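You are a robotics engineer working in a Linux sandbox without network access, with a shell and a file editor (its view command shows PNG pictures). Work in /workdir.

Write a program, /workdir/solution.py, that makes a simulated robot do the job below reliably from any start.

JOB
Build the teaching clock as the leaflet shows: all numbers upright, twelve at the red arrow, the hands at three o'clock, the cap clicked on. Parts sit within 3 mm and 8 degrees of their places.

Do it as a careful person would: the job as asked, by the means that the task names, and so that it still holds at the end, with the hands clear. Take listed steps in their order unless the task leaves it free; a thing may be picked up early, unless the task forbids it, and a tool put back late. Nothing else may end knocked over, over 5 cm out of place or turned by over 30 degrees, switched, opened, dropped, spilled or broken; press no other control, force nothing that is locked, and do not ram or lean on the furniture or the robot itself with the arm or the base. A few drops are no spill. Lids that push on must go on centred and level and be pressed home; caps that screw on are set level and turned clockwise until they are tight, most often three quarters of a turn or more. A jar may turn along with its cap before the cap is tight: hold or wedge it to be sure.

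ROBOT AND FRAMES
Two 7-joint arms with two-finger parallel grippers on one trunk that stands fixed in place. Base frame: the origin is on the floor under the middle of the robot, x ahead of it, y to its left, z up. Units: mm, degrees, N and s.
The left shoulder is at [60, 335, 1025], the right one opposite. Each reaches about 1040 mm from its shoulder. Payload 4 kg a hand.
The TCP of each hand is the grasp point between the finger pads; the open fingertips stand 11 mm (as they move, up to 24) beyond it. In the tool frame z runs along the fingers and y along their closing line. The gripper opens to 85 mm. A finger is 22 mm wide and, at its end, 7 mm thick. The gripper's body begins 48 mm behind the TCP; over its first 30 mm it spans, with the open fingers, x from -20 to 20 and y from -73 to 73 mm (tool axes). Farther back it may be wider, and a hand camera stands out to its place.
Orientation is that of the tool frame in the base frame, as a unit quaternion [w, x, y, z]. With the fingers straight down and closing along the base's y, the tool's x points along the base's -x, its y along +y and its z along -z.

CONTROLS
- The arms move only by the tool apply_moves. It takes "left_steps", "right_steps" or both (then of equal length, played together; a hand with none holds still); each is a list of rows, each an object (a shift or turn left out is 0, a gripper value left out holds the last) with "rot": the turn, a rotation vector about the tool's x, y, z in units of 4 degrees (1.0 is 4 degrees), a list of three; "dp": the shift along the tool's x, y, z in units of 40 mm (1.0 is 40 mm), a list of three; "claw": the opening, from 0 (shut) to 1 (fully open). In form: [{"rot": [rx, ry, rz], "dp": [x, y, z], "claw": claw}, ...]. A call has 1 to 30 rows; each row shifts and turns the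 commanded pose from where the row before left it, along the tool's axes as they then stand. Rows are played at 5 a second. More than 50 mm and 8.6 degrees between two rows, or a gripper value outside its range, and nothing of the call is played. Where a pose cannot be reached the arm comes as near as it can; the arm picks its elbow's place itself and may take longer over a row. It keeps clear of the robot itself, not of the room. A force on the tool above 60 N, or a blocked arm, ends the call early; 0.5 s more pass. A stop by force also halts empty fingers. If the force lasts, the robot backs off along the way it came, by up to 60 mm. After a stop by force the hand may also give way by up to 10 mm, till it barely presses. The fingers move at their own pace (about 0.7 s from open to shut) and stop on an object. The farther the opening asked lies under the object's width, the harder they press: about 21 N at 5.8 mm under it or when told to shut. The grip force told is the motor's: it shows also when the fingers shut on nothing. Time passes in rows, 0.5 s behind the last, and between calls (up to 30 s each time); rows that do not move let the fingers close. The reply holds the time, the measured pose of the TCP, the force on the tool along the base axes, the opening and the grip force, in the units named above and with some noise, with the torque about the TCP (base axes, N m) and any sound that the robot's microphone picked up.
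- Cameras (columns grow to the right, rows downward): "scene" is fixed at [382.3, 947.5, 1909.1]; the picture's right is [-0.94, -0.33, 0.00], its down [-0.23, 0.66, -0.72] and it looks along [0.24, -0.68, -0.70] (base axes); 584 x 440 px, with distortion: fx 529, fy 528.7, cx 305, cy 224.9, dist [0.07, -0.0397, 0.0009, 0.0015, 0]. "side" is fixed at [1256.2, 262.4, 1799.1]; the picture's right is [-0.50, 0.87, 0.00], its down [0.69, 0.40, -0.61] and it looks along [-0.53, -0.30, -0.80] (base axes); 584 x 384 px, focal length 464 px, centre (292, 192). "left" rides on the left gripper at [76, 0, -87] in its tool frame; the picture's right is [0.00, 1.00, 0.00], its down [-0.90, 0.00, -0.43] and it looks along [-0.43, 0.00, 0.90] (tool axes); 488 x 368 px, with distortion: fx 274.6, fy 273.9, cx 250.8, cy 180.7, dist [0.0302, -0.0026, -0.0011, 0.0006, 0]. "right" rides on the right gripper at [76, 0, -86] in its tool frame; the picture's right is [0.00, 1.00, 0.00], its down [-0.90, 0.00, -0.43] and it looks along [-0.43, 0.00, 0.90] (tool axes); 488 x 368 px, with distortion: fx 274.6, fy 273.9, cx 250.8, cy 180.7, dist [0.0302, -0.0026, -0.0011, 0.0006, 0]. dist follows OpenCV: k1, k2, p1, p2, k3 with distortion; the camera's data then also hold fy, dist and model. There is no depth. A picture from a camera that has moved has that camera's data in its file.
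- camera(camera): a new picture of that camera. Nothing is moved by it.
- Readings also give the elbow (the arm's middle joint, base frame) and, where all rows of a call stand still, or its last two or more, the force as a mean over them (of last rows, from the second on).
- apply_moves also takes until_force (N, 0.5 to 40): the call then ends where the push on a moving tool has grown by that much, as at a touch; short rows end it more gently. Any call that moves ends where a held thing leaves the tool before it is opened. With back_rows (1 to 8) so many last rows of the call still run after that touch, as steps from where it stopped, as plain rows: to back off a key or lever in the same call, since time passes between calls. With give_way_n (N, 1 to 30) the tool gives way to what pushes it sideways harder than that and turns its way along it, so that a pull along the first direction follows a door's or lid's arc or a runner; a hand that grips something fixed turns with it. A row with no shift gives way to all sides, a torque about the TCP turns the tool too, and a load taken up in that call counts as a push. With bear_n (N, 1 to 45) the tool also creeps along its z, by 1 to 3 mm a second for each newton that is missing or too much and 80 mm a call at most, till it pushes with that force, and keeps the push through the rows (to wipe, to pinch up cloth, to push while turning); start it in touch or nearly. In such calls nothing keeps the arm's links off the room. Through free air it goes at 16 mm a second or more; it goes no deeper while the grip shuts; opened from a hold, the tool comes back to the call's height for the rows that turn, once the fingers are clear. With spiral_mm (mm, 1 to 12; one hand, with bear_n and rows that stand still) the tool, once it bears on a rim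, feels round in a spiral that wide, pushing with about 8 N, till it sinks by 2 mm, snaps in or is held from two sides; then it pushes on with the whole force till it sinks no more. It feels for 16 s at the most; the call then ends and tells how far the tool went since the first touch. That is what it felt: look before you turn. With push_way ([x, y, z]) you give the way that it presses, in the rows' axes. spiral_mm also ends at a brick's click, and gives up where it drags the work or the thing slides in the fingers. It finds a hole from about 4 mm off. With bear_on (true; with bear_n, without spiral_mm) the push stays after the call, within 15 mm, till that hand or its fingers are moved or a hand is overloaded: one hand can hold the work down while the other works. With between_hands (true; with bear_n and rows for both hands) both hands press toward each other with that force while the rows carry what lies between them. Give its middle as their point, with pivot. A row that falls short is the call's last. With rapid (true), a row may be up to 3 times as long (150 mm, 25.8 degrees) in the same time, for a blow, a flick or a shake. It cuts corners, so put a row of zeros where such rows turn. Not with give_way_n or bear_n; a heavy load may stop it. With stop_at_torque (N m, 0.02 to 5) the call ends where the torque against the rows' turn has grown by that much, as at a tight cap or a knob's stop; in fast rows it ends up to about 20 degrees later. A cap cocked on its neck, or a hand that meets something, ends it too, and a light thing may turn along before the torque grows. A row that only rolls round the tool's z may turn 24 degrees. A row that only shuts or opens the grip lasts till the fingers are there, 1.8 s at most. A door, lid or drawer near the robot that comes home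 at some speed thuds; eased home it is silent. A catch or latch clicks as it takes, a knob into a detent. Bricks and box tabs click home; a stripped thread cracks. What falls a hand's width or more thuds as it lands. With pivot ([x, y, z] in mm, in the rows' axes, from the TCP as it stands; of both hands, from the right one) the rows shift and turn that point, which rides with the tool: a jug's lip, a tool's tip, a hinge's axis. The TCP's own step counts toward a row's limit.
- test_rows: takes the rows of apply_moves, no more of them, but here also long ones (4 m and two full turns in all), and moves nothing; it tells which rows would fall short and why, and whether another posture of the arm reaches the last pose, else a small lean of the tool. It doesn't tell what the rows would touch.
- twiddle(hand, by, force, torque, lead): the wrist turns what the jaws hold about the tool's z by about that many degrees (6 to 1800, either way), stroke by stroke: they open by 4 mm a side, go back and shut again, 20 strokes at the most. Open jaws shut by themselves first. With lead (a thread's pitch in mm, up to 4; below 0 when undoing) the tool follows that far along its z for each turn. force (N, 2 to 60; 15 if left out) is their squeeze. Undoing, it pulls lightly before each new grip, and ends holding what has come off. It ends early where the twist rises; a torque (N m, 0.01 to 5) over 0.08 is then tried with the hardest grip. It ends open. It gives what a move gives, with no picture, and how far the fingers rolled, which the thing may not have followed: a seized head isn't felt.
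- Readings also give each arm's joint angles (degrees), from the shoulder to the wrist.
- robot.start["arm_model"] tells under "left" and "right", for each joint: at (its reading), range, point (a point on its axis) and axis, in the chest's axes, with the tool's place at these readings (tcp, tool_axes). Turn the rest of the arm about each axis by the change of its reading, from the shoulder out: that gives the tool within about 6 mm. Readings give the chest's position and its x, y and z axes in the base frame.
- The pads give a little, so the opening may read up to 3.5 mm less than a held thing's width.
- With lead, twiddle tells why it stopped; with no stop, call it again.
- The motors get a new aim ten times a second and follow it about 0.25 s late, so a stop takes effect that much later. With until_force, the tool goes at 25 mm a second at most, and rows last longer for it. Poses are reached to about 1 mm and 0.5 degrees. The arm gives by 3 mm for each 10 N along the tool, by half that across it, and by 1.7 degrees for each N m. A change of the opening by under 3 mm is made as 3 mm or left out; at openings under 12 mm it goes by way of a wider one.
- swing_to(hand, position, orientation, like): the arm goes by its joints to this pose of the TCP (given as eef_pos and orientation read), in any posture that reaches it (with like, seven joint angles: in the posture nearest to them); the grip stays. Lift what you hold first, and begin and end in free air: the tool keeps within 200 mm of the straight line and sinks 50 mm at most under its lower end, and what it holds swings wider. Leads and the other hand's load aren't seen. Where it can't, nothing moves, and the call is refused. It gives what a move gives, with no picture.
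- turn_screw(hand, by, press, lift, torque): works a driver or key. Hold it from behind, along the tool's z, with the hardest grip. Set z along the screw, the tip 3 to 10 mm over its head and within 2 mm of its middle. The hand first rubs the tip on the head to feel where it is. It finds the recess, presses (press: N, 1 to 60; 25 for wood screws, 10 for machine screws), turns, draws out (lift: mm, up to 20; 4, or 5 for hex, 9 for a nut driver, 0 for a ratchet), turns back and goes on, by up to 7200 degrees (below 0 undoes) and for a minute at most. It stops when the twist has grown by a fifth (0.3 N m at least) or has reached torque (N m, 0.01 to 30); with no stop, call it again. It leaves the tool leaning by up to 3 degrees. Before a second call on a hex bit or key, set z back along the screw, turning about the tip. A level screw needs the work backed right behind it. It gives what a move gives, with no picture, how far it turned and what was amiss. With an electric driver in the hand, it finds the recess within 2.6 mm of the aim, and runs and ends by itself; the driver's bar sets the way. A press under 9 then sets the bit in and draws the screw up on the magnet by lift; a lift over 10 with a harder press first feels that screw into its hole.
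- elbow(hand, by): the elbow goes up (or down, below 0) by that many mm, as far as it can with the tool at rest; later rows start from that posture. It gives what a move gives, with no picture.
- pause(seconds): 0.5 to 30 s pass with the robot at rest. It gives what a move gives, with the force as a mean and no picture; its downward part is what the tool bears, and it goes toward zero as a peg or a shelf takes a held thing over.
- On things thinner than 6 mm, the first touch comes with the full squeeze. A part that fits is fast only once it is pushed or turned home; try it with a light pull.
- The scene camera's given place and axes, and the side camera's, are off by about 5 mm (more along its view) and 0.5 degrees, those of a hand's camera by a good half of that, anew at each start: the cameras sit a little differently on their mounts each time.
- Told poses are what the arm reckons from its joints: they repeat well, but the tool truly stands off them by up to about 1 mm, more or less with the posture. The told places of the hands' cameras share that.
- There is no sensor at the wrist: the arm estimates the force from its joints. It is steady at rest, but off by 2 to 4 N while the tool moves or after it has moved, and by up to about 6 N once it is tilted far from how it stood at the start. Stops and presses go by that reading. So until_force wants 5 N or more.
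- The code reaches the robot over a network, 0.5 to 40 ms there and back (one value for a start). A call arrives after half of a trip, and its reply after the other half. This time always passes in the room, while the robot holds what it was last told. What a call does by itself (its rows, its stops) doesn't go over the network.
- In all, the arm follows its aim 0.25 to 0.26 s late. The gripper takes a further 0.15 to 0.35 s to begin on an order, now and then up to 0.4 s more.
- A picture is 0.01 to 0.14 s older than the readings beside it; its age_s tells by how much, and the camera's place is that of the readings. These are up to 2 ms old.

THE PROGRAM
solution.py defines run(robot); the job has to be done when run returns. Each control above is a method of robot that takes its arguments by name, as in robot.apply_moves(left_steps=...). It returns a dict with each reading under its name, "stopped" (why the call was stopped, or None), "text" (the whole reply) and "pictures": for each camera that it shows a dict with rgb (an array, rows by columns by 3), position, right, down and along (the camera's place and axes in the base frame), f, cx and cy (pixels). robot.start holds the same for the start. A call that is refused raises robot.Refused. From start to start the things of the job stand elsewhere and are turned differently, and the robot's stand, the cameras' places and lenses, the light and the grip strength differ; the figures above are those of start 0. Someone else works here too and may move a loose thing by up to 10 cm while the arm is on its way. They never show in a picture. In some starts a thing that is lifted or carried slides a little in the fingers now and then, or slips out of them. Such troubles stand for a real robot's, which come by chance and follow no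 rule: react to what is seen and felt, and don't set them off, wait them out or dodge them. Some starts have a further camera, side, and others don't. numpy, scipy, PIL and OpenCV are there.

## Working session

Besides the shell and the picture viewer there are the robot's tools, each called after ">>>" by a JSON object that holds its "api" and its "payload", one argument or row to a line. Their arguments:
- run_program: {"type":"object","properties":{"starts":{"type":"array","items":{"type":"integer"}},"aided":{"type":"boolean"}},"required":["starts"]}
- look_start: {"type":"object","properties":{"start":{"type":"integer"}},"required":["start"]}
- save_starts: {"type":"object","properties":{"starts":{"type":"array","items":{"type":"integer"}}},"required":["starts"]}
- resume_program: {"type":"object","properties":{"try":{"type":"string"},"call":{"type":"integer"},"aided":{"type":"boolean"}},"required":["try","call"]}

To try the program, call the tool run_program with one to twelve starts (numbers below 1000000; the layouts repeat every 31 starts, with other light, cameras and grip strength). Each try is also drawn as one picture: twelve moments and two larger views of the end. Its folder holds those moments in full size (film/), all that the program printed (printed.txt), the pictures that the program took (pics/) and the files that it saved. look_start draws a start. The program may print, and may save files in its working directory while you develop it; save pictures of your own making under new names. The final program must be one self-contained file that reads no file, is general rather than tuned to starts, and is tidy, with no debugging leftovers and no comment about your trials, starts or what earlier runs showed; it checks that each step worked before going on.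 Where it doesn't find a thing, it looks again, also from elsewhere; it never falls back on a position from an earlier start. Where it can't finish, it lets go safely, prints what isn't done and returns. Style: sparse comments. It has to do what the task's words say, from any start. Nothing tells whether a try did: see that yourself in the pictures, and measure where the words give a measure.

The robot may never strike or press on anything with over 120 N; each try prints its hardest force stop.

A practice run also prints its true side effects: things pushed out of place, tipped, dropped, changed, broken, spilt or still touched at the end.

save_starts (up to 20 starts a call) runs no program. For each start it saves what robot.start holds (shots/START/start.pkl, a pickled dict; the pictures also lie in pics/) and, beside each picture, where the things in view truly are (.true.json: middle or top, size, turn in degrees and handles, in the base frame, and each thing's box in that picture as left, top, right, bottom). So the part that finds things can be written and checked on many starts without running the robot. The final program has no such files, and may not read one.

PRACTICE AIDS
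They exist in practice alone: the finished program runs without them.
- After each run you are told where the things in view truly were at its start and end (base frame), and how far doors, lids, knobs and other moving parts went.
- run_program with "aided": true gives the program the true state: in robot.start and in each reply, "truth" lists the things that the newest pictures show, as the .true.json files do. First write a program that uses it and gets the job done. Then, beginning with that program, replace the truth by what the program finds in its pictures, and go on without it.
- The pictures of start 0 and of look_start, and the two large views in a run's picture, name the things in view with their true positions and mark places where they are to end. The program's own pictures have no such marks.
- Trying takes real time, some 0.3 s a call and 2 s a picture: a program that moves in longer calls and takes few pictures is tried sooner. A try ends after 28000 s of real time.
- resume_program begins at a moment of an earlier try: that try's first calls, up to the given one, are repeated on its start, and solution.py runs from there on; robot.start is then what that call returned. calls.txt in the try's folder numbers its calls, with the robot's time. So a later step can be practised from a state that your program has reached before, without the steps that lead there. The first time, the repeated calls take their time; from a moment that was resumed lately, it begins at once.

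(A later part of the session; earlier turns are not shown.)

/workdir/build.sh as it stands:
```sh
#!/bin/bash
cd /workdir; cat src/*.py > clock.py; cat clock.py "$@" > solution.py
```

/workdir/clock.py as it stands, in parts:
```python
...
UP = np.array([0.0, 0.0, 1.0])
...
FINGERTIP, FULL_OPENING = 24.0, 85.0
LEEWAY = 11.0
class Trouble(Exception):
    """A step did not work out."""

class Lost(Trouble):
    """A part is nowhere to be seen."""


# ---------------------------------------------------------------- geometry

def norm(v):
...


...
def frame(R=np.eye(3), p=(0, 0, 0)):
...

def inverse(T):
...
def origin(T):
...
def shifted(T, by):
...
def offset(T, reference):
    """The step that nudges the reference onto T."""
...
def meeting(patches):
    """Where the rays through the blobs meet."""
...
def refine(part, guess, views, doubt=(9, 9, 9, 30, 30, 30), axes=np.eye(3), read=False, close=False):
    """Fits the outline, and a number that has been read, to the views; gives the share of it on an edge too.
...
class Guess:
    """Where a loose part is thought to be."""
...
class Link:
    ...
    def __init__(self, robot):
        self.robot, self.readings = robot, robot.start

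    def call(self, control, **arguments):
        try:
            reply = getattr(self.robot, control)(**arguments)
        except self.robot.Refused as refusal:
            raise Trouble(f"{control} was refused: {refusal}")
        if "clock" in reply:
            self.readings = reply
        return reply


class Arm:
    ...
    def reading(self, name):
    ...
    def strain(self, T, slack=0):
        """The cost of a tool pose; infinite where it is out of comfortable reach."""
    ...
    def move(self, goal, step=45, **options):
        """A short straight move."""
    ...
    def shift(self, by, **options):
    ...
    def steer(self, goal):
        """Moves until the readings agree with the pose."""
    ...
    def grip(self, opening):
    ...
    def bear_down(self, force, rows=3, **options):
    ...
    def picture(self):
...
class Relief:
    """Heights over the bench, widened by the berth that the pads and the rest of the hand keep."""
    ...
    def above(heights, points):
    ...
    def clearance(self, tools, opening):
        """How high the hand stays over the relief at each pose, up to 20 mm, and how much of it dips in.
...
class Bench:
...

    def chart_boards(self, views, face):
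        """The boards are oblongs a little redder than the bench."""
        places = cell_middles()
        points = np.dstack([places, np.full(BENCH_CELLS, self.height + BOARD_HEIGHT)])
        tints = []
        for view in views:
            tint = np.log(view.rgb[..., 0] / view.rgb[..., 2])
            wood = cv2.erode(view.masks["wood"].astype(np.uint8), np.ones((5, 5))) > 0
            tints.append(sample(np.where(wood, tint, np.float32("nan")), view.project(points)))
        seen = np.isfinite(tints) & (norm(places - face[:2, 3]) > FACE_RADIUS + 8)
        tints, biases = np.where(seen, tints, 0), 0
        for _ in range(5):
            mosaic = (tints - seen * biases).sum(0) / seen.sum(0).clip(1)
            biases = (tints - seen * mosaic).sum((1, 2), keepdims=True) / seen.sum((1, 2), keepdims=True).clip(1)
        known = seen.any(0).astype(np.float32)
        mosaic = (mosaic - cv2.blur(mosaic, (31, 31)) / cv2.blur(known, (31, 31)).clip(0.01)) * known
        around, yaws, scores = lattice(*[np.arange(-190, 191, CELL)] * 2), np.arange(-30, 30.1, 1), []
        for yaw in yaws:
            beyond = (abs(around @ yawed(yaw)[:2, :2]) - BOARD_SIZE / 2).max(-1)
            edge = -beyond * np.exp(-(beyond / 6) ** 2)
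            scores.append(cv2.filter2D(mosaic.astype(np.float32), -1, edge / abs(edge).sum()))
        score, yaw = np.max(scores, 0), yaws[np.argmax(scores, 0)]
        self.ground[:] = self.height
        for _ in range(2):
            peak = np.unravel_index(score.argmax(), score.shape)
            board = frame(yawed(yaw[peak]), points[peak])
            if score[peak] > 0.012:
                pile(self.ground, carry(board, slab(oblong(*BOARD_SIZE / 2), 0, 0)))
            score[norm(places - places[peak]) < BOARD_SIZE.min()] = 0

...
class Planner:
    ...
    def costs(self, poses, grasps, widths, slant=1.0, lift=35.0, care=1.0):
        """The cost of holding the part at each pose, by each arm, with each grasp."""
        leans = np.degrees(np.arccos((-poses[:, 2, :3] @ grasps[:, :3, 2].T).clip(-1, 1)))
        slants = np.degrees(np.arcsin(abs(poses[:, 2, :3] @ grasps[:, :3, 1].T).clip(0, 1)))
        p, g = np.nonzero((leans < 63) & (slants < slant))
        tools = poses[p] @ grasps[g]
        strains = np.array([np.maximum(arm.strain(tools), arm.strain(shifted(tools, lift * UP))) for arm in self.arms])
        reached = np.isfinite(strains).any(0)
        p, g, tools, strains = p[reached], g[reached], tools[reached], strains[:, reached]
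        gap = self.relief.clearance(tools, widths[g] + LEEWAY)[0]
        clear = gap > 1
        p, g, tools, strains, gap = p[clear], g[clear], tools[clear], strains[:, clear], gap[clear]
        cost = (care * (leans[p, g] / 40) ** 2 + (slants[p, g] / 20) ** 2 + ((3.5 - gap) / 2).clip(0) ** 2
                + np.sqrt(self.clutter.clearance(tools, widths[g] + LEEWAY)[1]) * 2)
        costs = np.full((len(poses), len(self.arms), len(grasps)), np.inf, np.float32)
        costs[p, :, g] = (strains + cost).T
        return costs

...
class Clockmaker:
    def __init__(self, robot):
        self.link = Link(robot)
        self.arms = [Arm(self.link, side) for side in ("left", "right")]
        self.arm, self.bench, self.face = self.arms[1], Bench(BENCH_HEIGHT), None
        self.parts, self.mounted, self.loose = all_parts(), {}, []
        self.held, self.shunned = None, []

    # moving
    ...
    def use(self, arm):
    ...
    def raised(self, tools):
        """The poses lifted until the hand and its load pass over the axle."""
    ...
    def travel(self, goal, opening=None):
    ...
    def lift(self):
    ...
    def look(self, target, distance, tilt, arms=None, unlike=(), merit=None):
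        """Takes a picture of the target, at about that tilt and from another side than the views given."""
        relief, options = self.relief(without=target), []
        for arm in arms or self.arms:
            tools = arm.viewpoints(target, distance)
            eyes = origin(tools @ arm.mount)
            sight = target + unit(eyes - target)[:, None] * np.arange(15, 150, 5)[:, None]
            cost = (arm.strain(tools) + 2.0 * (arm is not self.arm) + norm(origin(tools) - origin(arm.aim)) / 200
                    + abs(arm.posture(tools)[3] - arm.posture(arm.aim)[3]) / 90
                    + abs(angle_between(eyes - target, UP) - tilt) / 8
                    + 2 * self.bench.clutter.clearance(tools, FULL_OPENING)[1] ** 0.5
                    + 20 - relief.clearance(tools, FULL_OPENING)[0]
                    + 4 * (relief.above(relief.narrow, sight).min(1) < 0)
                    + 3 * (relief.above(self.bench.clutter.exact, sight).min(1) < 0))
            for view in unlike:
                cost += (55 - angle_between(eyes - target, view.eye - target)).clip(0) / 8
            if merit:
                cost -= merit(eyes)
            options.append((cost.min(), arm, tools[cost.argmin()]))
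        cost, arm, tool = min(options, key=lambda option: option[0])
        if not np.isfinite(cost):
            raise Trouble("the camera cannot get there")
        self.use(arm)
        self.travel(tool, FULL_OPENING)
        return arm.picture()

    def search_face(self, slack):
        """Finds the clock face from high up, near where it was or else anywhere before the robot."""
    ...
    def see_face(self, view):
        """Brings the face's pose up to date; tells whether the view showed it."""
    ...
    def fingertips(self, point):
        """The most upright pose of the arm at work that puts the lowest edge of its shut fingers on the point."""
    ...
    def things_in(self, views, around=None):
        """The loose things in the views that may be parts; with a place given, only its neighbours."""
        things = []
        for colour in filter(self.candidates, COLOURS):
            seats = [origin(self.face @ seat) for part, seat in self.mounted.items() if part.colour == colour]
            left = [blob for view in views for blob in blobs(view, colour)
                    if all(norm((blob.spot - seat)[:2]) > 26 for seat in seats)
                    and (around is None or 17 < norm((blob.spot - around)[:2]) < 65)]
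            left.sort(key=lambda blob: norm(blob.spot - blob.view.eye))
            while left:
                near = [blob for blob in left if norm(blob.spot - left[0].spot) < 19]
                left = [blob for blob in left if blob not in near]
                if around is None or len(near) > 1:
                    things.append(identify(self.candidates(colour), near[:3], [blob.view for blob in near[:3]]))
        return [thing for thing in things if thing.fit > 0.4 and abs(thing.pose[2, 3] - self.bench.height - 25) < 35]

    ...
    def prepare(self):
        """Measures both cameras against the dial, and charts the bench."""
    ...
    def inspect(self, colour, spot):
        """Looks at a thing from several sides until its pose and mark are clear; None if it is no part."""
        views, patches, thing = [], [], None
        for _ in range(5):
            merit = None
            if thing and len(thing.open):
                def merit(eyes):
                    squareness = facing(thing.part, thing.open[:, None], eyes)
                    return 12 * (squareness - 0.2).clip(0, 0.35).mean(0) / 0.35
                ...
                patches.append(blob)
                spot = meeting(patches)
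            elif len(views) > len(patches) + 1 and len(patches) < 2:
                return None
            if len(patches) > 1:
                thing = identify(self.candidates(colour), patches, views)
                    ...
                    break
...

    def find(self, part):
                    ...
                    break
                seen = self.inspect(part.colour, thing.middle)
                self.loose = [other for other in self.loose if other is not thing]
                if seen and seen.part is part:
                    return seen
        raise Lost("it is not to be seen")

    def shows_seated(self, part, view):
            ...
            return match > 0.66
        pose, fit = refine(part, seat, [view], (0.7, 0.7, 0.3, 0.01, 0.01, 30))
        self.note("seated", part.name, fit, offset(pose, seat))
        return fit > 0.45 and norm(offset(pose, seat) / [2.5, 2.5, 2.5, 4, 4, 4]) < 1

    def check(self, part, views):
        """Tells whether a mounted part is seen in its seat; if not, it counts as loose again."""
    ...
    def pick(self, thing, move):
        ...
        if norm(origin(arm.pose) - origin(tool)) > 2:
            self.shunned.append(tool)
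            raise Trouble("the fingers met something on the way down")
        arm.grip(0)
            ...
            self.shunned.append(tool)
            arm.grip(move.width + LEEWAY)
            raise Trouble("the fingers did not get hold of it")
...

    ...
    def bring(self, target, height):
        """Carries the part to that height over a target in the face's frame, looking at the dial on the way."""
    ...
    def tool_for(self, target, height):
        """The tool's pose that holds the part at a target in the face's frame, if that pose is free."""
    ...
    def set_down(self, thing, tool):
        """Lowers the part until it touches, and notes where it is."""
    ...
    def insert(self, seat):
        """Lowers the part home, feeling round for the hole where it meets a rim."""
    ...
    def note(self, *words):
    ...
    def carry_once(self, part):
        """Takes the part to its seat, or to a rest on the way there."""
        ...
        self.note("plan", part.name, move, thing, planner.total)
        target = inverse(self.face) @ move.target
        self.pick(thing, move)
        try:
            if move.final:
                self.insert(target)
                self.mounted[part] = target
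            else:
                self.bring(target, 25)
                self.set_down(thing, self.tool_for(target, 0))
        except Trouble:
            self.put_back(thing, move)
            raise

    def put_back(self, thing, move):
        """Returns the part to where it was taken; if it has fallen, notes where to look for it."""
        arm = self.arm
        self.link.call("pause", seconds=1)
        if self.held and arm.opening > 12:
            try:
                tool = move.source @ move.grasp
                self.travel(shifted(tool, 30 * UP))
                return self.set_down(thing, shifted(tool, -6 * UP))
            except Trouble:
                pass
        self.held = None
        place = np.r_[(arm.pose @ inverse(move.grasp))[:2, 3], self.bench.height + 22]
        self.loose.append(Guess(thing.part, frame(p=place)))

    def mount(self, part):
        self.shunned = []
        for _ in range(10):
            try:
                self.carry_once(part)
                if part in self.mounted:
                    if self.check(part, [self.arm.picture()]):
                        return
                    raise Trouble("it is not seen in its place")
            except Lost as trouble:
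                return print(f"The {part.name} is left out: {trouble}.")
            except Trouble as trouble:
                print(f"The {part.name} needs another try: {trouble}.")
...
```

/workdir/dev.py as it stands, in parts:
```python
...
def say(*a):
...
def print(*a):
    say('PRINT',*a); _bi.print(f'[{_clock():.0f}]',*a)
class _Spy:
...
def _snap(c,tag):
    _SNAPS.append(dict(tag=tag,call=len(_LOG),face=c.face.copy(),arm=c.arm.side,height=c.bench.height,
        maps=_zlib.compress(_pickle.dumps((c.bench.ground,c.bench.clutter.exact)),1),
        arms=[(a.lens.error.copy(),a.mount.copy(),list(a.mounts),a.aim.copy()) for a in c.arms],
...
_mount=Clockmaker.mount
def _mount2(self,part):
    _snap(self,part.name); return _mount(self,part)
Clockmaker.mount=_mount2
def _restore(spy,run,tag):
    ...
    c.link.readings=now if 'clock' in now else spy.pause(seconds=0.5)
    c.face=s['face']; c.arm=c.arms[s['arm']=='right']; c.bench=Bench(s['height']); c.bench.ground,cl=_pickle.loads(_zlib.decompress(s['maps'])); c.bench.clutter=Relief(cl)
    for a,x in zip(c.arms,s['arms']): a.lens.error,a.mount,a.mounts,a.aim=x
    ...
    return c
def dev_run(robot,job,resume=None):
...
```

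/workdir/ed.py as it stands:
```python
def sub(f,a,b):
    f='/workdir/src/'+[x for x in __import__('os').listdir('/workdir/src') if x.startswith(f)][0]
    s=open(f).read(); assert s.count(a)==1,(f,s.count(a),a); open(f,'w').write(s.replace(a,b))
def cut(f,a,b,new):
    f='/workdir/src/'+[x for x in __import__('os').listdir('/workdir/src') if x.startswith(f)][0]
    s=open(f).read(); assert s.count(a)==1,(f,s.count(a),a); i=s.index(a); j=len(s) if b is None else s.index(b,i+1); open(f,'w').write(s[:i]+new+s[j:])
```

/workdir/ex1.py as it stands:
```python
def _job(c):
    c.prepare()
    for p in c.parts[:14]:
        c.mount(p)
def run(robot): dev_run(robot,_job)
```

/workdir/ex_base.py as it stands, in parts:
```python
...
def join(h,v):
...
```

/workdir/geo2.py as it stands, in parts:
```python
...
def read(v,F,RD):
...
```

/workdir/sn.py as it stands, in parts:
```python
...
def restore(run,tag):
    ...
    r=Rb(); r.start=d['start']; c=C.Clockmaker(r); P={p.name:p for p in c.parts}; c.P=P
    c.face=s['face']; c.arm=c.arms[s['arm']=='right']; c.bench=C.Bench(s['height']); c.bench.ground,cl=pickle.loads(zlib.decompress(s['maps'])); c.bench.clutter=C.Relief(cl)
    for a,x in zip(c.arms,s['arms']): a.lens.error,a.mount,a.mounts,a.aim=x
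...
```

View /workdir/tmp/a.png

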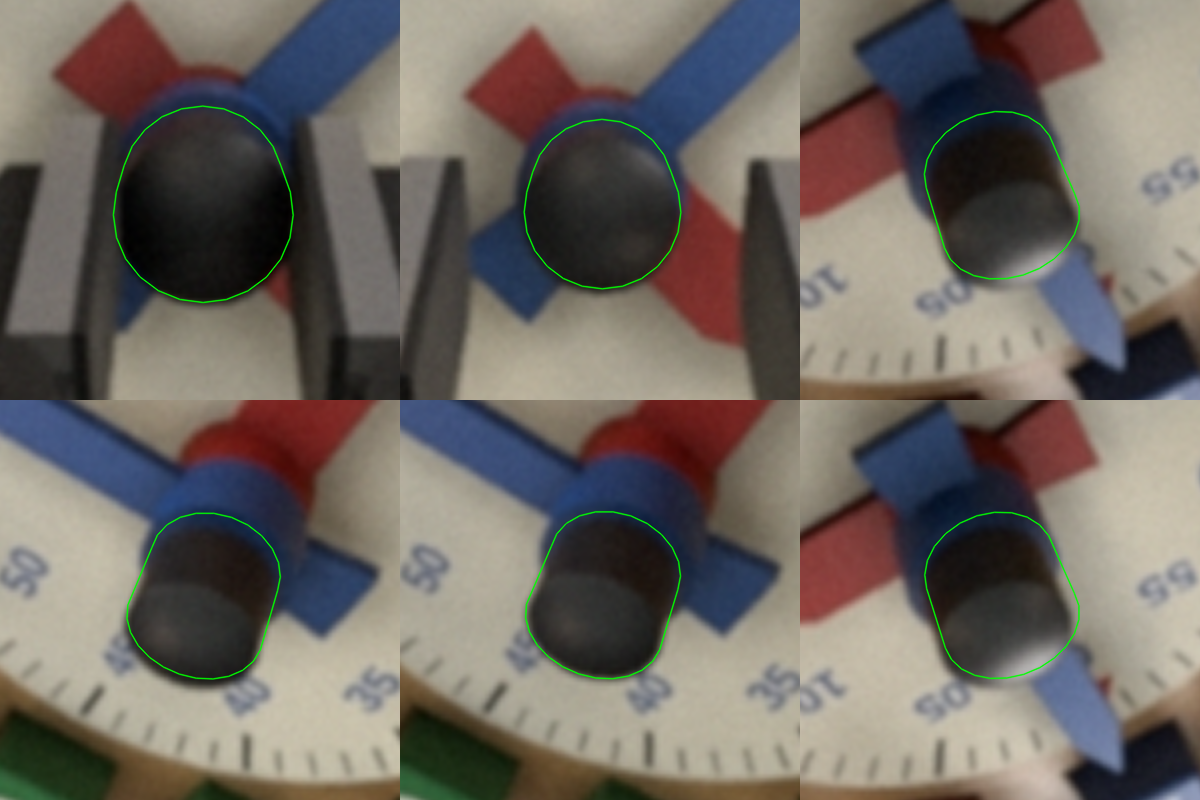

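```bash
cd /workdir && cat > /tmp/e.py <<'E'
import sys; sys.path.insert(0,'/workdir')
from ed import *
sub('a','''class Lost(Trouble):
    """A part is nowhere to be seen."""
''','''class Lost(Trouble):
    """A part is nowhere to be seen."""


MISHAPS = (Trouble, ValueError, cv2.error)
''')
sub('f','''        self.robot, self.readings = robot, robot.start
''','''        self.robot, self.readings, self.clicked = robot, robot.start, False
''')
sub('f','''            self.readings = reply
''','''            self.readings = reply
        self.clicked |= any(sound in str(reply.get("heard")) for sound in ("snap", "click"))
''')
sub('g','''    def chart_boards(''','''    def may_hold(self, point, face):
        """Whether a part can lie there: on the bench, near the clock, and not within something tall."""
        return (abs(point[2] - self.height - 25) < 35 and norm((point - origin(face))[:2]) < 640
                and Relief.above(self.taken, point) > -40)

    def chart_boards(''')
sub('h','''        cost = (care * (leans[p, g] / 40) ** 2 + (slants[p, g] / 20) ** 2 + ((3.5 - gap) / 2).clip(0) ** 2
                + np.sqrt(self.clutter.clearance(tools, widths[g] + LEEWAY)[1]) * 2)
''','''        dips = self.clutter.clearance(tools, widths[g] + LEEWAY)[1]
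        cost = (care * (leans[p, g] / 40) ** 2 + (slants[p, g] / 20) ** 2 + ((3.5 - gap) / 2).clip(0) ** 2
                + np.where(dips < 25, 2 * dips ** 0.5, np.inf))
''')
sub('i','''            cost = (arm.strain(tools) + 2.0''','''            dips = self.bench.clutter.clearance(tools, FULL_OPENING)[1]
            cost = (arm.strain(tools) + 2.0''')
sub('i','''                    + 2 * self.bench.clutter.clearance(tools, FULL_OPENING)[1] ** 0.5
''','''                    + np.where(dips < 3, 4 * dips ** 0.5, np.inf)
''')
sub('i','''                    if all(norm((blob.spot - seat)[:2]) > 26 for seat in seats)
''','''                    if self.bench.may_hold(blob.spot, self.face)
                    and all(norm((blob.spot - seat)[:2]) > 26 for seat in seats)
''')
sub('i','''thing.fit > 0.4 and abs(thing.pose[2, 3] - self.bench.height - 25) < 35]''','''thing.fit > 0.4 and self.bench.may_hold(thing.middle, self.face)]''')
sub('i','''                spot = meeting(patches)
            elif''','''                spot = meeting(patches)
                if not self.bench.may_hold(spot, self.face):
                    return None
            elif''')
sub('i','''                seen = self.inspect(part.colour, thing.middle)
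                self.loose = [other for other in self.loose if other is not thing]
''','''                self.loose = [other for other in self.loose if other is not thing]
                seen = self.inspect(part.colour, thing.middle)
''')
sub('i','''        pose, fit = refine(part, seat, [view], (0.7, 0.7, 0.3, 0.01, 0.01, 30))
        self.note("seated", part.name, fit, offset(pose, seat))
        return fit > 0.45 and norm(offset(pose, seat) / [2.5, 2.5, 2.5, 4, 4, 4]) < 1
''','''        cap = isinstance(part, Cap)
        pose, fit = refine(part, seat, [view], (0.7, 0.7, 0.3, 0.01, 0.01, 0.01 if cap else 30), close=cap)
        self.note("seated", part.name, fit, offset(pose, seat))
        return fit > (0.62 if cap else 0.45) and norm(offset(pose, seat) / [2.5, 2.5, 2.5, 4, 4, 4]) < 1
''')
sub('i','''            self.shunned.append(tool)
            raise Trouble("the fingers met''','''            raise Trouble("the fingers met''')
sub('i','''            self.shunned.append(tool)
            arm.grip(move''','''            arm.grip(move''')
cut('i','''        target = inverse(self.face) @ move.target
        self.pick''',None,'''        target = inverse(self.face) @ move.target
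        self.shunned.append(move.source @ move.grasp)
        self.pick(thing, move)
        try:
            self.lift()
            if move.final:
                self.insert(target)
                self.mounted[part] = target
            else:
                self.bring(target, 25)
                self.set_down(thing, self.tool_for(target, 0))
        except MISHAPS:
            self.put_back(thing, move)
            raise

    def put_back(self, thing, move):
        """Returns the part to where it was taken; if it has fallen, notes where to look for it."""
        arm = self.arm
        self.link.call("pause", seconds=1)
        if self.held and arm.opening > 8:
            try:
                tool = move.source @ move.grasp
                self.travel(shifted(tool, 30 * UP))
                return self.set_down(thing, shifted(tool, -6 * UP))
            except Trouble:
                pass
        self.held = None
        place = np.r_[(arm.pose @ inverse(move.grasp))[:2, 3], self.bench.height + 22]
        self.loose.append(Guess(thing.part, frame(p=place)))

    def press_home(self, cap):
        """Presses on the cap with shut fingers until it clicks."""
        top = origin(self.face) + (cap.seats[0, 2, 3] + cap.corners[:, 2].max()) * UP
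        self.use(min(self.arms, key=lambda arm: norm(top - arm.shoulder)))
        if not self.check(cap, []):
            raise Trouble("it is not seen on the axle")
        arm, tool = self.arm, self.fingertips(np.r_[self.face[:2, 3], top[2]])
        self.travel(shifted(tool, 25 * UP), opening=0)
        arm.grip(0)
        arm.steer(shifted(tool, 8 * UP))
        if not arm.shift(-12 * UP, step=2, until_force=5):
            raise Trouble("it is not felt on the axle")
        arm.bear_down(6)
        before = arm.pose[2, 3]
        self.note("press", offset(arm.pose, tool))
        for force in (15, 25, 35, 45):
            if not self.link.clicked:
                arm.bear_down(force, rows=5)
                self.note("press", force, offset(arm.pose, tool), arm.reading("force"), self.link.clicked)
        arm.bear_down(6, rows=5)
        self.note("pressed", offset(arm.pose, tool))
        self.capped = self.link.clicked or 1.0 < before - arm.pose[2, 3] < 3
        arm.shift(25 * UP)
        if not self.capped:
            raise Trouble("it has not clicked")

    def mount(self, part):
        self.shunned = []
        for _ in range(12):
            try:
                if part not in self.mounted:
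                    self.link.clicked = False
                    self.carry_once(part)
                    if part not in self.mounted:
                        continue
                    if not self.check(part, [self.arm.picture()]):
                        raise Trouble("it is not seen in its place")
                if isinstance(part, Cap) and not self.capped:
                    self.press_home(part)
                return
            except Lost as trouble:
                return print(f"The {part.name} is left out for now: {trouble}.")
            except MISHAPS as trouble:
                print(f"The {part.name} needs another try: {trouble}.")
                self.arm.move(self.raised(self.arm.aim))

    def review(self):
        """Looks the clock over; parts that are out of place count as loose again."""
        views = []
        for _ in range(2):
            views.append(self.look(origin(self.face), 290, 14, unlike=views))
            if not self.see_face(views[-1]):
                self.search_face(slack=0.3)
        for part in list(self.mounted):
            if not self.check(part, views):
                print(f"The {part.name} is no longer in its place.")

    def build(self):
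        self.prepare()
        *blocks, hour, minute, cap = self.parts
        for stage in (blocks, [hour], [minute], [cap]):
            for _ in range(3):
                due = self.parts[:self.parts.index(stage[-1]) + 1]
                for part in due:
                    self.mount(part)
                if stage[0] is not hour:
                    self.review()
                if all(part in self.mounted for part in due):
                    break
            else:
                raise Trouble("the next step cannot follow")

    def clear_away(self):
        """Takes both hands away from the clock."""
        for arm in sorted(self.arms, key=lambda arm: arm is not self.arm):
            self.arm = arm
            self.travel(arm.rest, FULL_OPENING)


def run(robot):
    maker = Clockmaker(robot)
    for step in (maker.build, maker.clear_away):
        try:
            step()
        except MISHAPS as trouble:
            print(f"Stopped: {trouble}.")
    undone = [part.name for part in maker.parts if part not in maker.mounted]
    if not undone and not maker.capped:
        undone = ["the click of the cap"]
    print("Not done: " + ", ".join(undone) + "." if undone else "The clock is built.")
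''')
sub('i','''        self.held, self.shunned = None, []
''','''        self.held, self.shunned, self.capped = None, [], False
''')
E
python3 /tmp/e.py; python3 - <<'E'
s=open('/workdir/dev.py').read()
s=s.replace("_pickle.dumps((c.bench.ground,c.bench.clutter.exact))","_pickle.dumps((c.bench.ground,c.bench.clutter.exact,c.bench.taken))")
s=s.replace("c.bench.ground,cl=_pickle","c.bench.ground,cl,c.bench.taken=_pickle")
s=s.replace("    _snap(self,part.name); return _mount(self,part)","    if part not in self.mounted: _snap(self,part.name)\n    return _mount(self,part)")
s+='''_review=Clockmaker.review
def _review2(self):
    say('----- review'); _review(self)
Clockmaker.review=_review2
_Trouble=Trouble
def _whole(c):
    for step in (c.build,c.clear_away):
        try: step()
        except MISHAPS as t:
            print('Stopped:',t); say(_tb.format_exc())
    print('missing',[p.name for p in c.parts if p not in c.mounted],'capped',c.capped)
'''
s=s.replace("    say('PRINT',*a);","    e=__import__('sys').exc_info()[1]\n    if e is not None and not isinstance(e,Trouble): say(_tb.format_exc())\n    say('PRINT',*a);")
open('/workdir/dev.py','w').write(s)
s=open('/workdir/sn.py').read()
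s=s.replace("c.bench.ground,cl=pickle.loads(zlib.decompress(s['maps']));","c.bench.ground,cl,*tk=pickle.loads(zlib.decompress(s['maps'])); c.bench.taken=tk[0] if tk else cl*0;")
open('/workdir/sn.py','w').write(s)
open('/workdir/ex1.py','w').write('_job=_whole\ndef run(robot): dev_run(robot,_job)\n')
E
./build.sh dev.py ex1.py; python3 -c "import solution"; python3 -m pyflakes clock.py 2>/dev/null | head
```

```text
(no output)
```

>>> {"api": "run_program", "payload": {
  "starts": [5,8,9,10,11,14,18,29,30,16,21,2]
}}

```text
start 5: the program ran to its end; ended at 1387 s after 1057 calls; force stops 0; side effects: none; picture: runs/015_start5/film.png
truly, at the start (base frame, mm): teaching clock face middle [619.0, 111.0, 878.0], turned -92.0 degrees; number seven block middle [782.0, 491.0, 864.0], turned 102.0 degrees; number two block middle [575.0, 532.0, 868.0], turned 33.0 degrees; number twelve block middle [610.0, 438.0, 872.0], turned -84.0 degrees; number nine block middle [492.0, 360.0, 863.0], turned -108.0 degrees; number four block middle [732.0, 291.0, 872.0], turned 103.0 degrees; number five block middle [686.0, 477.0, 872.0], turned 72.0 degrees; number one block middle [540.0, -142.0, 872.0], turned -61.0 degrees; number ten block middle [640.0, -96.0, 872.0], turned -76.0 degrees; number six block middle [593.0, -273.0, 872.0], turned 117.0 degrees; number eleven block middle [681.0, -24.0, 860.0], turned 54.0 degrees; number three block middle [607.0, -206.0, 872.0], turned -109.0 degrees; number eight block middle [513.0, -285.0, 868.0], turned -88.0 degrees; hour hand middle [720.0, 385.0, 865.0], turned -145.0 degrees; minute hand middle [732.0, -167.0, 865.0], turned -19.0 degrees; axle cap middle [696.0, -329.0, 860.0], turned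 11.0 degrees
truly, at the end (base frame, mm): teaching clock face middle [619.0, 111.0, 878.0], turned -92.0 degrees; number seven block middle [578.0, 134.0, 885.0], turned 151.0 degrees; number two block middle [663.0, 28.0, 874.0], turned -93.0 degrees; number twelve block middle [713.0, 108.0, 874.0], turned -92.0 degrees; number nine block middle [622.0, 206.0, 874.0], turned -92.0 degrees; number four block middle [569.0, 31.0, 874.0], turned -92.0 degrees; number five block middle [536.0, 68.0, 874.0], turned -92.0 degrees; number one block middle [699.0, 61.0, 874.0], turned -92.0 degrees; number ten block middle [670.0, 191.0, 874.0], turned -92.0 degrees; number six block middle [525.0, 115.0, 874.0], turned -92.0 degrees; number eleven block middle [703.0, 155.0, 874.0], turned -92.0 degrees; number three block middle [616.0, 18.0, 874.0], turned -92.0 degrees; number eight block middle [575.0, 194.0, 874.0], turned -93.0 degrees; hour hand middle [720.0, 385.0, 865.0], turned -145.0 degrees; minute hand middle [732.0, -167.0, 865.0], turned -19.0 degrees; axle cap middle [696.0, -329.0, 860.0], turned 11.0 degrees
or (N, 3, 3), got (1, 3936, 3, 3).
[1190] The block 11 needs another try: Expected `matrix` to have shape (3, 3) or (N, 3, 3), got (1, 3936, 3, 3).
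[1195] The block 11 needs another try: Expected `matrix` to have shape (3, 3) or (N, 3, 3), got (1, 3936, 3, 3).
[1200] The block 11 needs another try: Expected `matrix` to have shape (3, 3) or (N, 3, 3), got (1, 3936, 3, 3).
[1205] The block 11 needs another try: Expected `matrix` to have shape (3, 3) or (N, 3, 3), got (1, 3936, 3, 3).
[1210] The block 11 needs another try: Expected `matrix` to have shape (3, 3) or (N, 3, 3), got (1, 3936, 3, 3).
[1215] The block 11 needs another try: Expected `matrix` to have shape (3, 3) or (N, 3, 3), got (1, 3936, 3, 3).
[1220] The block 11 needs another try: Expected `matrix` to have shape (3, 3) or (N, 3, 3), got (1, 3936, 3, 3).
[1226] The block 11 needs another try: Expected `matrix` to have shape (3, 3) or (N, 3, 3), got (1, 3936, 3, 3).
[1231] The block 11 needs another try: Expected `matrix` to have shape (3, 3) or (N, 3, 3), got (1, 3936, 3, 3).
[1300] The block 7 needs another try: it sits so in the fingers that they would touch the clock.
[1307] The block 7 needs another try: Expected `matrix` to have shape (3, 3) or (N, 3, 3), got (1, 9492, 3, 3).
[1312] The block 7 needs another try: Expected `matrix` to have shape (3, 3) or (N, 3, 3), got (1, 9492, 3, 3).
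[1316] The block 7 needs another try: Expected `matrix` to have shape (3, 3) or (N, 3, 3), got (1, 9492, 3, 3).
[1321] The block 7 needs another try: Expected `matrix` to have shape (3, 3) or (N, 3, 3), got (1, 9492, 3, 3).
[1325] The block 7 needs another try: Expected `matrix` to have shape (3, 3) or (N, 3, 3), got (1, 9492, 3, 3).
[1330] The block 7 needs another try: Expected `matrix` to have shape (3, 3) or (N, 3, 3), got (1, 9492, 3, 3).
[1335] The block 7 needs another try: Expected `matrix` to have shape (3, 3) or (N, 3, 3), got (1, 9492, 3, 3).
[1340] The block 7 needs another try: Expected `matrix` to have shape (3, 3) or (N, 3, 3), got (1, 9492, 3, 3).
[1344] The block 7 needs another try: Expected `matrix` to have shape (3, 3) or (N, 3, 3), got (1, 9492, 3, 3).
[1349] The block 7 needs another try: Expected `matrix` to have shape (3, 3) or (N, 3, 3), got (1, 9492, 3, 3).
[1354] The block 7 needs another try: Expected `matrix` to have shape (3, 3) or (N, 3, 3), got (1, 9492, 3, 3).
[1384] Stopped: the next step cannot follow
[1387] missing ['block 7', 'hour hand', 'minute hand', 'cap'] capped False

start 8: the program ran to its end; ended at 1222 s after 913 calls; force stops 0; side effects: none; picture: runs/015_start8/film.png
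truly, at the start (base frame, mm): teaching clock face middle [614.0, 92.0, 878.0], turned -91.0 degrees; number seven block middle [505.0, 386.0, 867.0], turned -126.0 degrees; number two block middle [568.0, 434.0, 872.0], turned 103.0 degrees; number twelve block middle [527.0, 297.0, 872.0], turned 165.0 degrees; number nine block middle [537.0, 510.0, 872.0], turned 126.0 degrees; number four block middle [697.0, 551.0, 864.0], turned -11.0 degrees; number five block middle [731.0, 364.0, 872.0], turned 3.0 degrees; number one block middle [597.0, -88.0, 872.0], turned -10.0 degrees; number ten block middle [551.0, -283.0, 872.0], turned 146.0 degrees; number six block middle [640.0, -286.0, 872.0], turned 117.0 degrees; number eleven block middle [721.0, -278.0, 872.0], turned -24.0 degrees; number three block middle [688.0, -223.0, 872.0], turned -42.0 degrees; number eight block middle [633.0, -225.0, 872.0], turned 115.0 degrees; hour hand middle [671.0, 323.0, 865.0], turned 123.0 degrees; minute hand middle [695.0, -95.0, 865.0], turned -69.0 degrees; axle cap middle [737.0, -339.0, 860.0], turned 13.0 degrees
truly, at the end (base frame, mm): teaching clock face middle [614.0, 92.0, 878.0], turned -91.0 degrees; number seven block middle [533.0, 140.0, 874.0], turned -91.0 degrees; number two block middle [660.0, 10.0, 874.0], turned -91.0 degrees; number twelve block middle [708.0, 90.0, 874.0], turned -91.0 degrees; number nine block middle [616.0, 186.0, 874.0], turned -91.0 degrees; number four block middle [566.0, 12.0, 874.0], turned -91.0 degrees; number five block middle [532.0, 46.0, 874.0], turned -91.0 degrees; number one block middle [695.0, 44.0, 874.0], turned -91.0 degrees; number ten block middle [663.0, 173.0, 874.0], turned -90.0 degrees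; number six block middle [520.0, 93.0, 874.0], turned -90.0 degrees; number eleven block middle [696.0, 138.0, 874.0], turned -91.0 degrees; number three block middle [613.0, -2.0, 874.0], turned -90.0 degrees; number eight block middle [568.0, 174.0, 874.0], turned -90.0 degrees; hour hand middle [614.0, 81.0, 877.0], turned 179.0 degrees; minute hand middle [637.0, 91.0, 889.0], turned -91.0 degrees; axle cap middle [597.0, 136.0, 881.0], turned -115.0 degrees
got (24, 1798, 3, 3).
[1074] The cap needs another try: Expected `matrix` to have shape (3, 3) or (N, 3, 3), got (24, 1798, 3, 3).
[1079] The cap needs another try: Expected `matrix` to have shape (3, 3) or (N, 3, 3), got (24, 1798, 3, 3).
[1083] The cap needs another try: Expected `matrix` to have shape (3, 3) or (N, 3, 3), got (24, 1798, 3, 3).
[1088] The cap needs another try: Expected `matrix` to have shape (3, 3) or (N, 3, 3), got (24, 1798, 3, 3).
[1092] The cap needs another try: Expected `matrix` to have shape (3, 3) or (N, 3, 3), got (24, 1798, 3, 3).
[1097] The cap needs another try: Expected `matrix` to have shape (3, 3) or (N, 3, 3), got (24, 1798, 3, 3).
[1102] The cap needs another try: Expected `matrix` to have shape (3, 3) or (N, 3, 3), got (24, 1798, 3, 3).
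[1107] The cap needs another try: Expected `matrix` to have shape (3, 3) or (N, 3, 3), got (24, 1798, 3, 3).
[1112] The cap needs another try: Expected `matrix` to have shape (3, 3) or (N, 3, 3), got (24, 1798, 3, 3).
[1116] The cap needs another try: Expected `matrix` to have shape (3, 3) or (N, 3, 3), got (24, 1798, 3, 3).
[1121] The cap needs another try: Expected `matrix` to have shape (3, 3) or (N, 3, 3), got (24, 1798, 3, 3).
[1165] The cap needs another try: Expected `matrix` to have shape (3, 3) or (N, 3, 3), got (24, 1798, 3, 3).
[1170] The cap needs another try: Expected `matrix` to have shape (3, 3) or (N, 3, 3), got (24, 1798, 3, 3).
[1175] The cap needs another try: Expected `matrix` to have shape (3, 3) or (N, 3, 3), got (24, 1798, 3, 3).
[1180] The cap needs another try: Expected `matrix` to have shape (3, 3) or (N, 3, 3), got (24, 1798, 3, 3).
[1185] The cap needs another try: Expected `matrix` to have shape (3, 3) or (N, 3, 3), got (24, 1798, 3, 3).
[1190] The cap needs another try: Expected `matrix` to have shape (3, 3) or (N, 3, 3), got (24, 1798, 3, 3).
[1195] The cap needs another try: Expected `matrix` to have shape (3, 3) or (N, 3, 3), got (24, 1798, 3, 3).
[1199] The cap needs another try: Expected `matrix` to have shape (3, 3) or (N, 3, 3), got (24, 1798, 3, 3).
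[1204] The cap needs another try: Expected `matrix` to have shape (3, 3) or (N, 3, 3), got (24, 1798, 3, 3).
[1209] The cap needs another try: Expected `matrix` to have shape (3, 3) or (N, 3, 3), got (24, 1798, 3, 3).
[1213] The cap needs another try: Expected `matrix` to have shape (3, 3) or (N, 3, 3), got (24, 1798, 3, 3).
[1219] Stopped: the next step cannot follow
[1222] missing ['cap'] capped False

start 9: the program ran to its end; ended at 910 s after 700 calls; force stops 0; side effects: none; picture: runs/015_start9/film.png
truly, at the start (base frame, mm): teaching clock face middle [627.0, 49.0, 878.0], turned -1.0 degrees; number seven block middle [535.0, 482.0, 867.0], turned 156.0 degrees; number two block middle [616.0, 294.0, 872.0], turned 45.0 degrees; number twelve block middle [726.0, 287.0, 872.0], turned 30.0 degrees; number nine block middle [652.0, 388.0, 872.0], turned -42.0 degrees; number four block middle [674.0, 334.0, 872.0], turned 170.0 degrees; number five block middle [533.0, 258.0, 869.0], turned 88.0 degrees; number one block middle [503.0, -210.0, 867.0], turned 17.0 degrees; number ten block middle [638.0, -232.0, 872.0], turned 47.0 degrees; number six block middle [503.0, -275.0, 868.0], turned -134.0 degrees; number eleven block middle [550.0, -135.0, 872.0], turned 144.0 degrees; number three block middle [654.0, -321.0, 872.0], turned -14.0 degrees; number eight block middle [596.0, -311.0, 872.0], turned -161.0 degrees; hour hand middle [655.0, 469.0, 865.0], turned -176.0 degrees; minute hand middle [707.0, -187.0, 865.0], turned 21.0 degrees; axle cap middle [779.0, -298.0, 858.0], turned 88.0 degrees
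truly, at the end (base frame, mm): teaching clock face middle [627.0, 49.0, 878.0], turned -1.0 degrees; number seven block middle [579.0, -31.0, 874.0], turned -1.0 degrees; number two block middle [709.0, 96.0, 874.0], turned -1.0 degrees; number twelve block middle [628.0, 144.0, 874.0], turned -1.0 degrees; number nine block middle [532.0, 50.0, 874.0], turned -1.0 degrees; number four block middle [708.0, 1.0, 874.0], turned -1.0 degrees; number five block middle [673.0, -33.0, 874.0], turned -1.0 degrees; number one block middle [675.0, 130.0, 874.0], turned -1.0 degrees; number ten block middle [546.0, 97.0, 874.0], turned -1.0 degrees; number six block middle [626.0, -45.0, 874.0], turned 0.0 degrees; number eleven block middle [580.0, 132.0, 874.0], turned -1.0 degrees; number three block middle [721.0, 48.0, 874.0], turned -1.0 degrees; number eight block middle [545.0, 3.0, 874.0], turned 0.0 degrees; hour hand middle [638.0, 49.0, 877.0], turned -91.0 degrees; minute hand middle [627.0, 72.0, 889.0], turned 0.0 degrees; axle cap middle [590.0, 31.0, 881.0], turned 79.0 degrees
pe (3, 3) or (N, 3, 3), got (24, 1798, 3, 3).
[719] The cap needs another try: Expected `matrix` to have shape (3, 3) or (N, 3, 3), got (24, 1798, 3, 3).
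[731] The cap needs another try: Expected `matrix` to have shape (3, 3) or (N, 3, 3), got (24, 1798, 3, 3).
[738] The cap needs another try: Expected `matrix` to have shape (3, 3) or (N, 3, 3), got (24, 1798, 3, 3).
[761] The cap needs another try: Expected `matrix` to have shape (3, 3) or (N, 3, 3), got (24, 1798, 3, 3).
[767] The cap needs another try: Expected `matrix` to have shape (3, 3) or (N, 3, 3), got (24, 1798, 3, 3).
[772] The cap needs another try: Expected `matrix` to have shape (3, 3) or (N, 3, 3), got (24, 1798, 3, 3).
[778] The cap needs another try: Expected `matrix` to have shape (3, 3) or (N, 3, 3), got (24, 1798, 3, 3).
[783] The cap needs another try: Expected `matrix` to have shape (3, 3) or (N, 3, 3), got (24, 1798, 3, 3).
[789] The cap needs another try: Expected `matrix` to have shape (3, 3) or (N, 3, 3), got (24, 1798, 3, 3).
[794] The cap needs another try: Expected `matrix` to have shape (3, 3) or (N, 3, 3), got (24, 1798, 3, 3).
[800] The cap needs another try: Expected `matrix` to have shape (3, 3) or (N, 3, 3), got (24, 1798, 3, 3).
[845] The cap needs another try: Expected `matrix` to have shape (3, 3) or (N, 3, 3), got (24, 1798, 3, 3).
[850] The cap needs another try: Expected `matrix` to have shape (3, 3) or (N, 3, 3), got (24, 1798, 3, 3).
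[856] The cap needs another try: Expected `matrix` to have shape (3, 3) or (N, 3, 3), got (24, 1798, 3, 3).
[862] The cap needs another try: Expected `matrix` to have shape (3, 3) or (N, 3, 3), got (24, 1798, 3, 3).
[867] The cap needs another try: Expected `matrix` to have shape (3, 3) or (N, 3, 3), got (24, 1798, 3, 3).
[873] The cap needs another try: Expected `matrix` to have shape (3, 3) or (N, 3, 3), got (24, 1798, 3, 3).
[878] The cap needs another try: Expected `matrix` to have shape (3, 3) or (N, 3, 3), got (24, 1798, 3, 3).
[884] The cap needs another try: Expected `matrix` to have shape (3, 3) or (N, 3, 3), got (24, 1798, 3, 3).
[890] The cap needs another try: Expected `matrix` to have shape (3, 3) or (N, 3, 3), got (24, 1798, 3, 3).
[895] The cap needs another try: Expected `matrix` to have shape (3, 3) or (N, 3, 3), got (24, 1798, 3, 3).
[900] The cap needs another try: Expected `matrix` to have shape (3, 3) or (N, 3, 3), got (24, 1798, 3, 3).
[905] Stopped: the next step cannot follow
[910] missing ['cap'] capped False

start 10: the program ran to its end; ended at 934 s after 727 calls; force stops 0; side effects: none; picture: runs/015_start10/film.png
truly, at the start (base frame, mm): teaching clock face middle [630.0, 52.0, 878.0], turned -92.0 degrees; number seven block middle [563.0, 450.0, 872.0], turned 113.0 degrees; number two block middle [674.0, 462.0, 872.0], turned -75.0 degrees; number twelve block middle [540.0, 225.0, 872.0], turned -152.0 degrees; number nine block middle [757.0, 483.0, 863.0], turned -108.0 degrees; number four block middle [730.0, 422.0, 872.0], turned -48.0 degrees; number five block middle [514.0, 420.0, 872.0], turned 161.0 degrees; number one block middle [530.0, -133.0, 872.0], turned -70.0 degrees; number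 ten block middle [646.0, -191.0, 872.0], turned -94.0 degrees; number six block middle [740.0, -309.0, 872.0], turned -179.0 degrees; number eleven block middle [574.0, -83.0, 866.0], turned -165.0 degrees; number three block middle [604.0, -253.0, 872.0], turned -115.0 degrees; number eight block middle [692.0, -332.0, 872.0], turned -38.0 degrees; hour hand middle [745.0, 330.0, 861.0], turned -162.0 degrees; minute hand middle [735.0, -146.0, 865.0], turned -94.0 degrees; axle cap middle [680.0, -274.0, 867.0], turned 89.0 degrees
truly, at the end (base frame, mm): teaching clock face middle [630.0, 52.0, 878.0], turned -92.0 degrees; number seven block middle [550.0, 102.0, 874.0], turned -92.0 degrees; number two block middle [674.0, -31.0, 874.0], turned -92.0 degrees; number twelve block middle [724.0, 48.0, 874.0], turned -92.0 degrees; number nine block middle [633.0, 146.0, 874.0], turned -92.0 degrees; number four block middle [580.0, -28.0, 874.0], turned -92.0 degrees; number five block middle [547.0, 7.0, 874.0], turned -92.0 degrees; number one block middle [710.0, 2.0, 874.0], turned -93.0 degrees; number ten block middle [679.0, 132.0, 874.0], turned -92.0 degrees; number six block middle [536.0, 54.0, 874.0], turned -92.0 degrees; number eleven block middle [713.0, 97.0, 874.0], turned -92.0 degrees; number three block middle [627.0, -42.0, 874.0], turned -92.0 degrees; number eight block middle [586.0, 135.0, 874.0], turned -92.0 degrees; hour hand middle [745.0, 330.0, 861.0], turned -162.0 degrees; minute hand middle [735.0, -146.0, 865.0], turned -94.0 degrees; axle cap middle [680.0, -274.0, 867.0], turned 89.0 degrees
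is free and within reach.
[759] The hour hand needs another try: no grasp is free and within reach.
[764] The hour hand needs another try: no grasp is free and within reach.
[770] The hour hand needs another try: no grasp is free and within reach.
[775] The hour hand needs another try: no grasp is free and within reach.
[780] The hour hand needs another try: no grasp is free and within reach.
[786] The hour hand needs another try: no grasp is free and within reach.
[791] The hour hand needs another try: no grasp is free and within reach.
[796] The hour hand needs another try: no grasp is free and within reach.
[802] The hour hand needs another try: no grasp is free and within reach.
[808] The hour hand needs another try: no grasp is free and within reach.
[813] The hour hand needs another try: no grasp is free and within reach.
[818] The hour hand needs another try: no grasp is free and within reach.
[824] The hour hand needs another try: no grasp is free and within reach.
[829] The hour hand needs another try: no grasp is free and within reach.
[835] The hour hand needs another try: no grasp is free and within reach.
[840] The hour hand needs another try: no grasp is free and within reach.
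[846] The hour hand needs another try: no grasp is free and within reach.
[851] The hour hand needs another try: no grasp is free and within reach.
[857] The hour hand needs another try: no grasp is free and within reach.
[862] The hour hand needs another try: no grasp is free and within reach.
[868] The hour hand needs another try: no grasp is free and within reach.
[873] The hour hand needs another try: no grasp is free and within reach.
[879] The hour hand needs another try: no grasp is free and within reach.
[884] The hour hand needs another try: no grasp is free and within reach.
[890] The hour hand needs another try: no grasp is free and within reach.
[895] The hour hand needs another try: no grasp is free and within reach.
[900] The hour hand needs another try: no grasp is free and within reach.
[906] The hour hand needs another try: no grasp is free and within reach.
[911] The hour hand needs another try: no grasp is free and within reach.
[917] The hour hand needs another try: no grasp is free and within reach.
[922] The hour hand needs another try: no grasp is free and within reach.
[928] The hour hand needs another try: no grasp is free and within reach.
[929] Stopped: the next step cannot follow
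[934] missing ['hour hand', 'minute hand', 'cap'] capped False

start 11: the program ran to its end; ended at 1552 s after 1134 calls; force stops 0; side effects: none; picture: runs/015_start11/film.png
truly, at the start (base frame, mm): teaching clock face middle [669.0, 55.0, 878.0], turned -90.0 degrees; number seven block middle [601.0, 446.0, 872.0], turned -18.0 degrees; number two block middle [693.0, 193.0, 860.0], turned -110.0 degrees; number twelve block middle [556.0, 409.0, 863.0], turned -29.0 degrees; number nine block middle [694.0, 468.0, 872.0], turned -26.0 degrees; number four block middle [743.0, 271.0, 872.0], turned -7.0 degrees; number five block middle [804.0, 441.0, 872.0], turned -30.0 degrees; number one block middle [760.0, -218.0, 872.0], turned -108.0 degrees; number ten block middle [622.0, -358.0, 872.0], turned -26.0 degrees; number six block middle [573.0, -152.0, 872.0], turned -81.0 degrees; number eleven block middle [725.0, -175.0, 872.0], turned 91.0 degrees; number three block middle [617.0, -134.0, 872.0], turned -82.0 degrees; number eight block middle [723.0, -325.0, 872.0], turned 153.0 degrees; hour hand middle [685.0, 374.0, 865.0], turned -146.0 degrees; minute hand middle [800.0, -132.0, 865.0], turned -40.0 degrees; axle cap middle [737.0, -264.0, 867.0], turned 93.0 degrees
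truly, at the end (base frame, mm): teaching clock face middle [669.0, 55.0, 878.0], turned -90.0 degrees; number seven block middle [588.0, 103.0, 874.0], turned -91.0 degrees; number two block middle [629.0, 72.0, 884.0], turned -30.0 degrees; number twelve block middle [763.0, 55.0, 874.0], turned -90.0 degrees; number nine block middle [669.0, 150.0, 874.0], turned -90.0 degrees; number four block middle [622.0, -25.0, 874.0], turned -90.0 degrees; number five block middle [587.0, 8.0, 874.0], turned -90.0 degrees; number one block middle [750.0, 8.0, 874.0], turned -90.0 degrees; number ten block middle [717.0, 137.0, 874.0], turned -90.0 degrees; number six block middle [575.0, 55.0, 874.0], turned -90.0 degrees; number eleven block middle [751.0, 102.0, 874.0], turned -90.0 degrees; number three block middle [668.0, -39.0, 874.0], turned -90.0 degrees; number eight block middle [622.0, 137.0, 874.0], turned -90.0 degrees; hour hand middle [685.0, 374.0, 865.0], turned -146.0 degrees; minute hand middle [800.0, -132.0, 865.0], turned -40.0 degrees; axle cap middle [737.0, -264.0, 867.0], turned 93.0 degrees
 3, 3), got (1, 3936, 3, 3).
[1284] The block 2 needs another try: Expected `matrix` to have shape (3, 3) or (N, 3, 3), got (1, 3936, 3, 3).
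[1291] The block 2 needs another try: Expected `matrix` to have shape (3, 3) or (N, 3, 3), got (1, 3936, 3, 3).
[1296] The block 2 needs another try: Expected `matrix` to have shape (3, 3) or (N, 3, 3), got (1, 3936, 3, 3).
[1301] The block 2 needs another try: Expected `matrix` to have shape (3, 3) or (N, 3, 3), got (1, 3936, 3, 3).
[1306] The block 2 needs another try: Expected `matrix` to have shape (3, 3) or (N, 3, 3), got (1, 3936, 3, 3).
[1312] The block 2 needs another try: Expected `matrix` to have shape (3, 3) or (N, 3, 3), got (1, 3936, 3, 3).
[1317] The block 2 needs another try: Expected `matrix` to have shape (3, 3) or (N, 3, 3), got (1, 3936, 3, 3).
[1323] The block 2 needs another try: Expected `matrix` to have shape (3, 3) or (N, 3, 3), got (1, 3936, 3, 3).
[1328] The block 2 needs another try: Expected `matrix` to have shape (3, 3) or (N, 3, 3), got (1, 3936, 3, 3).
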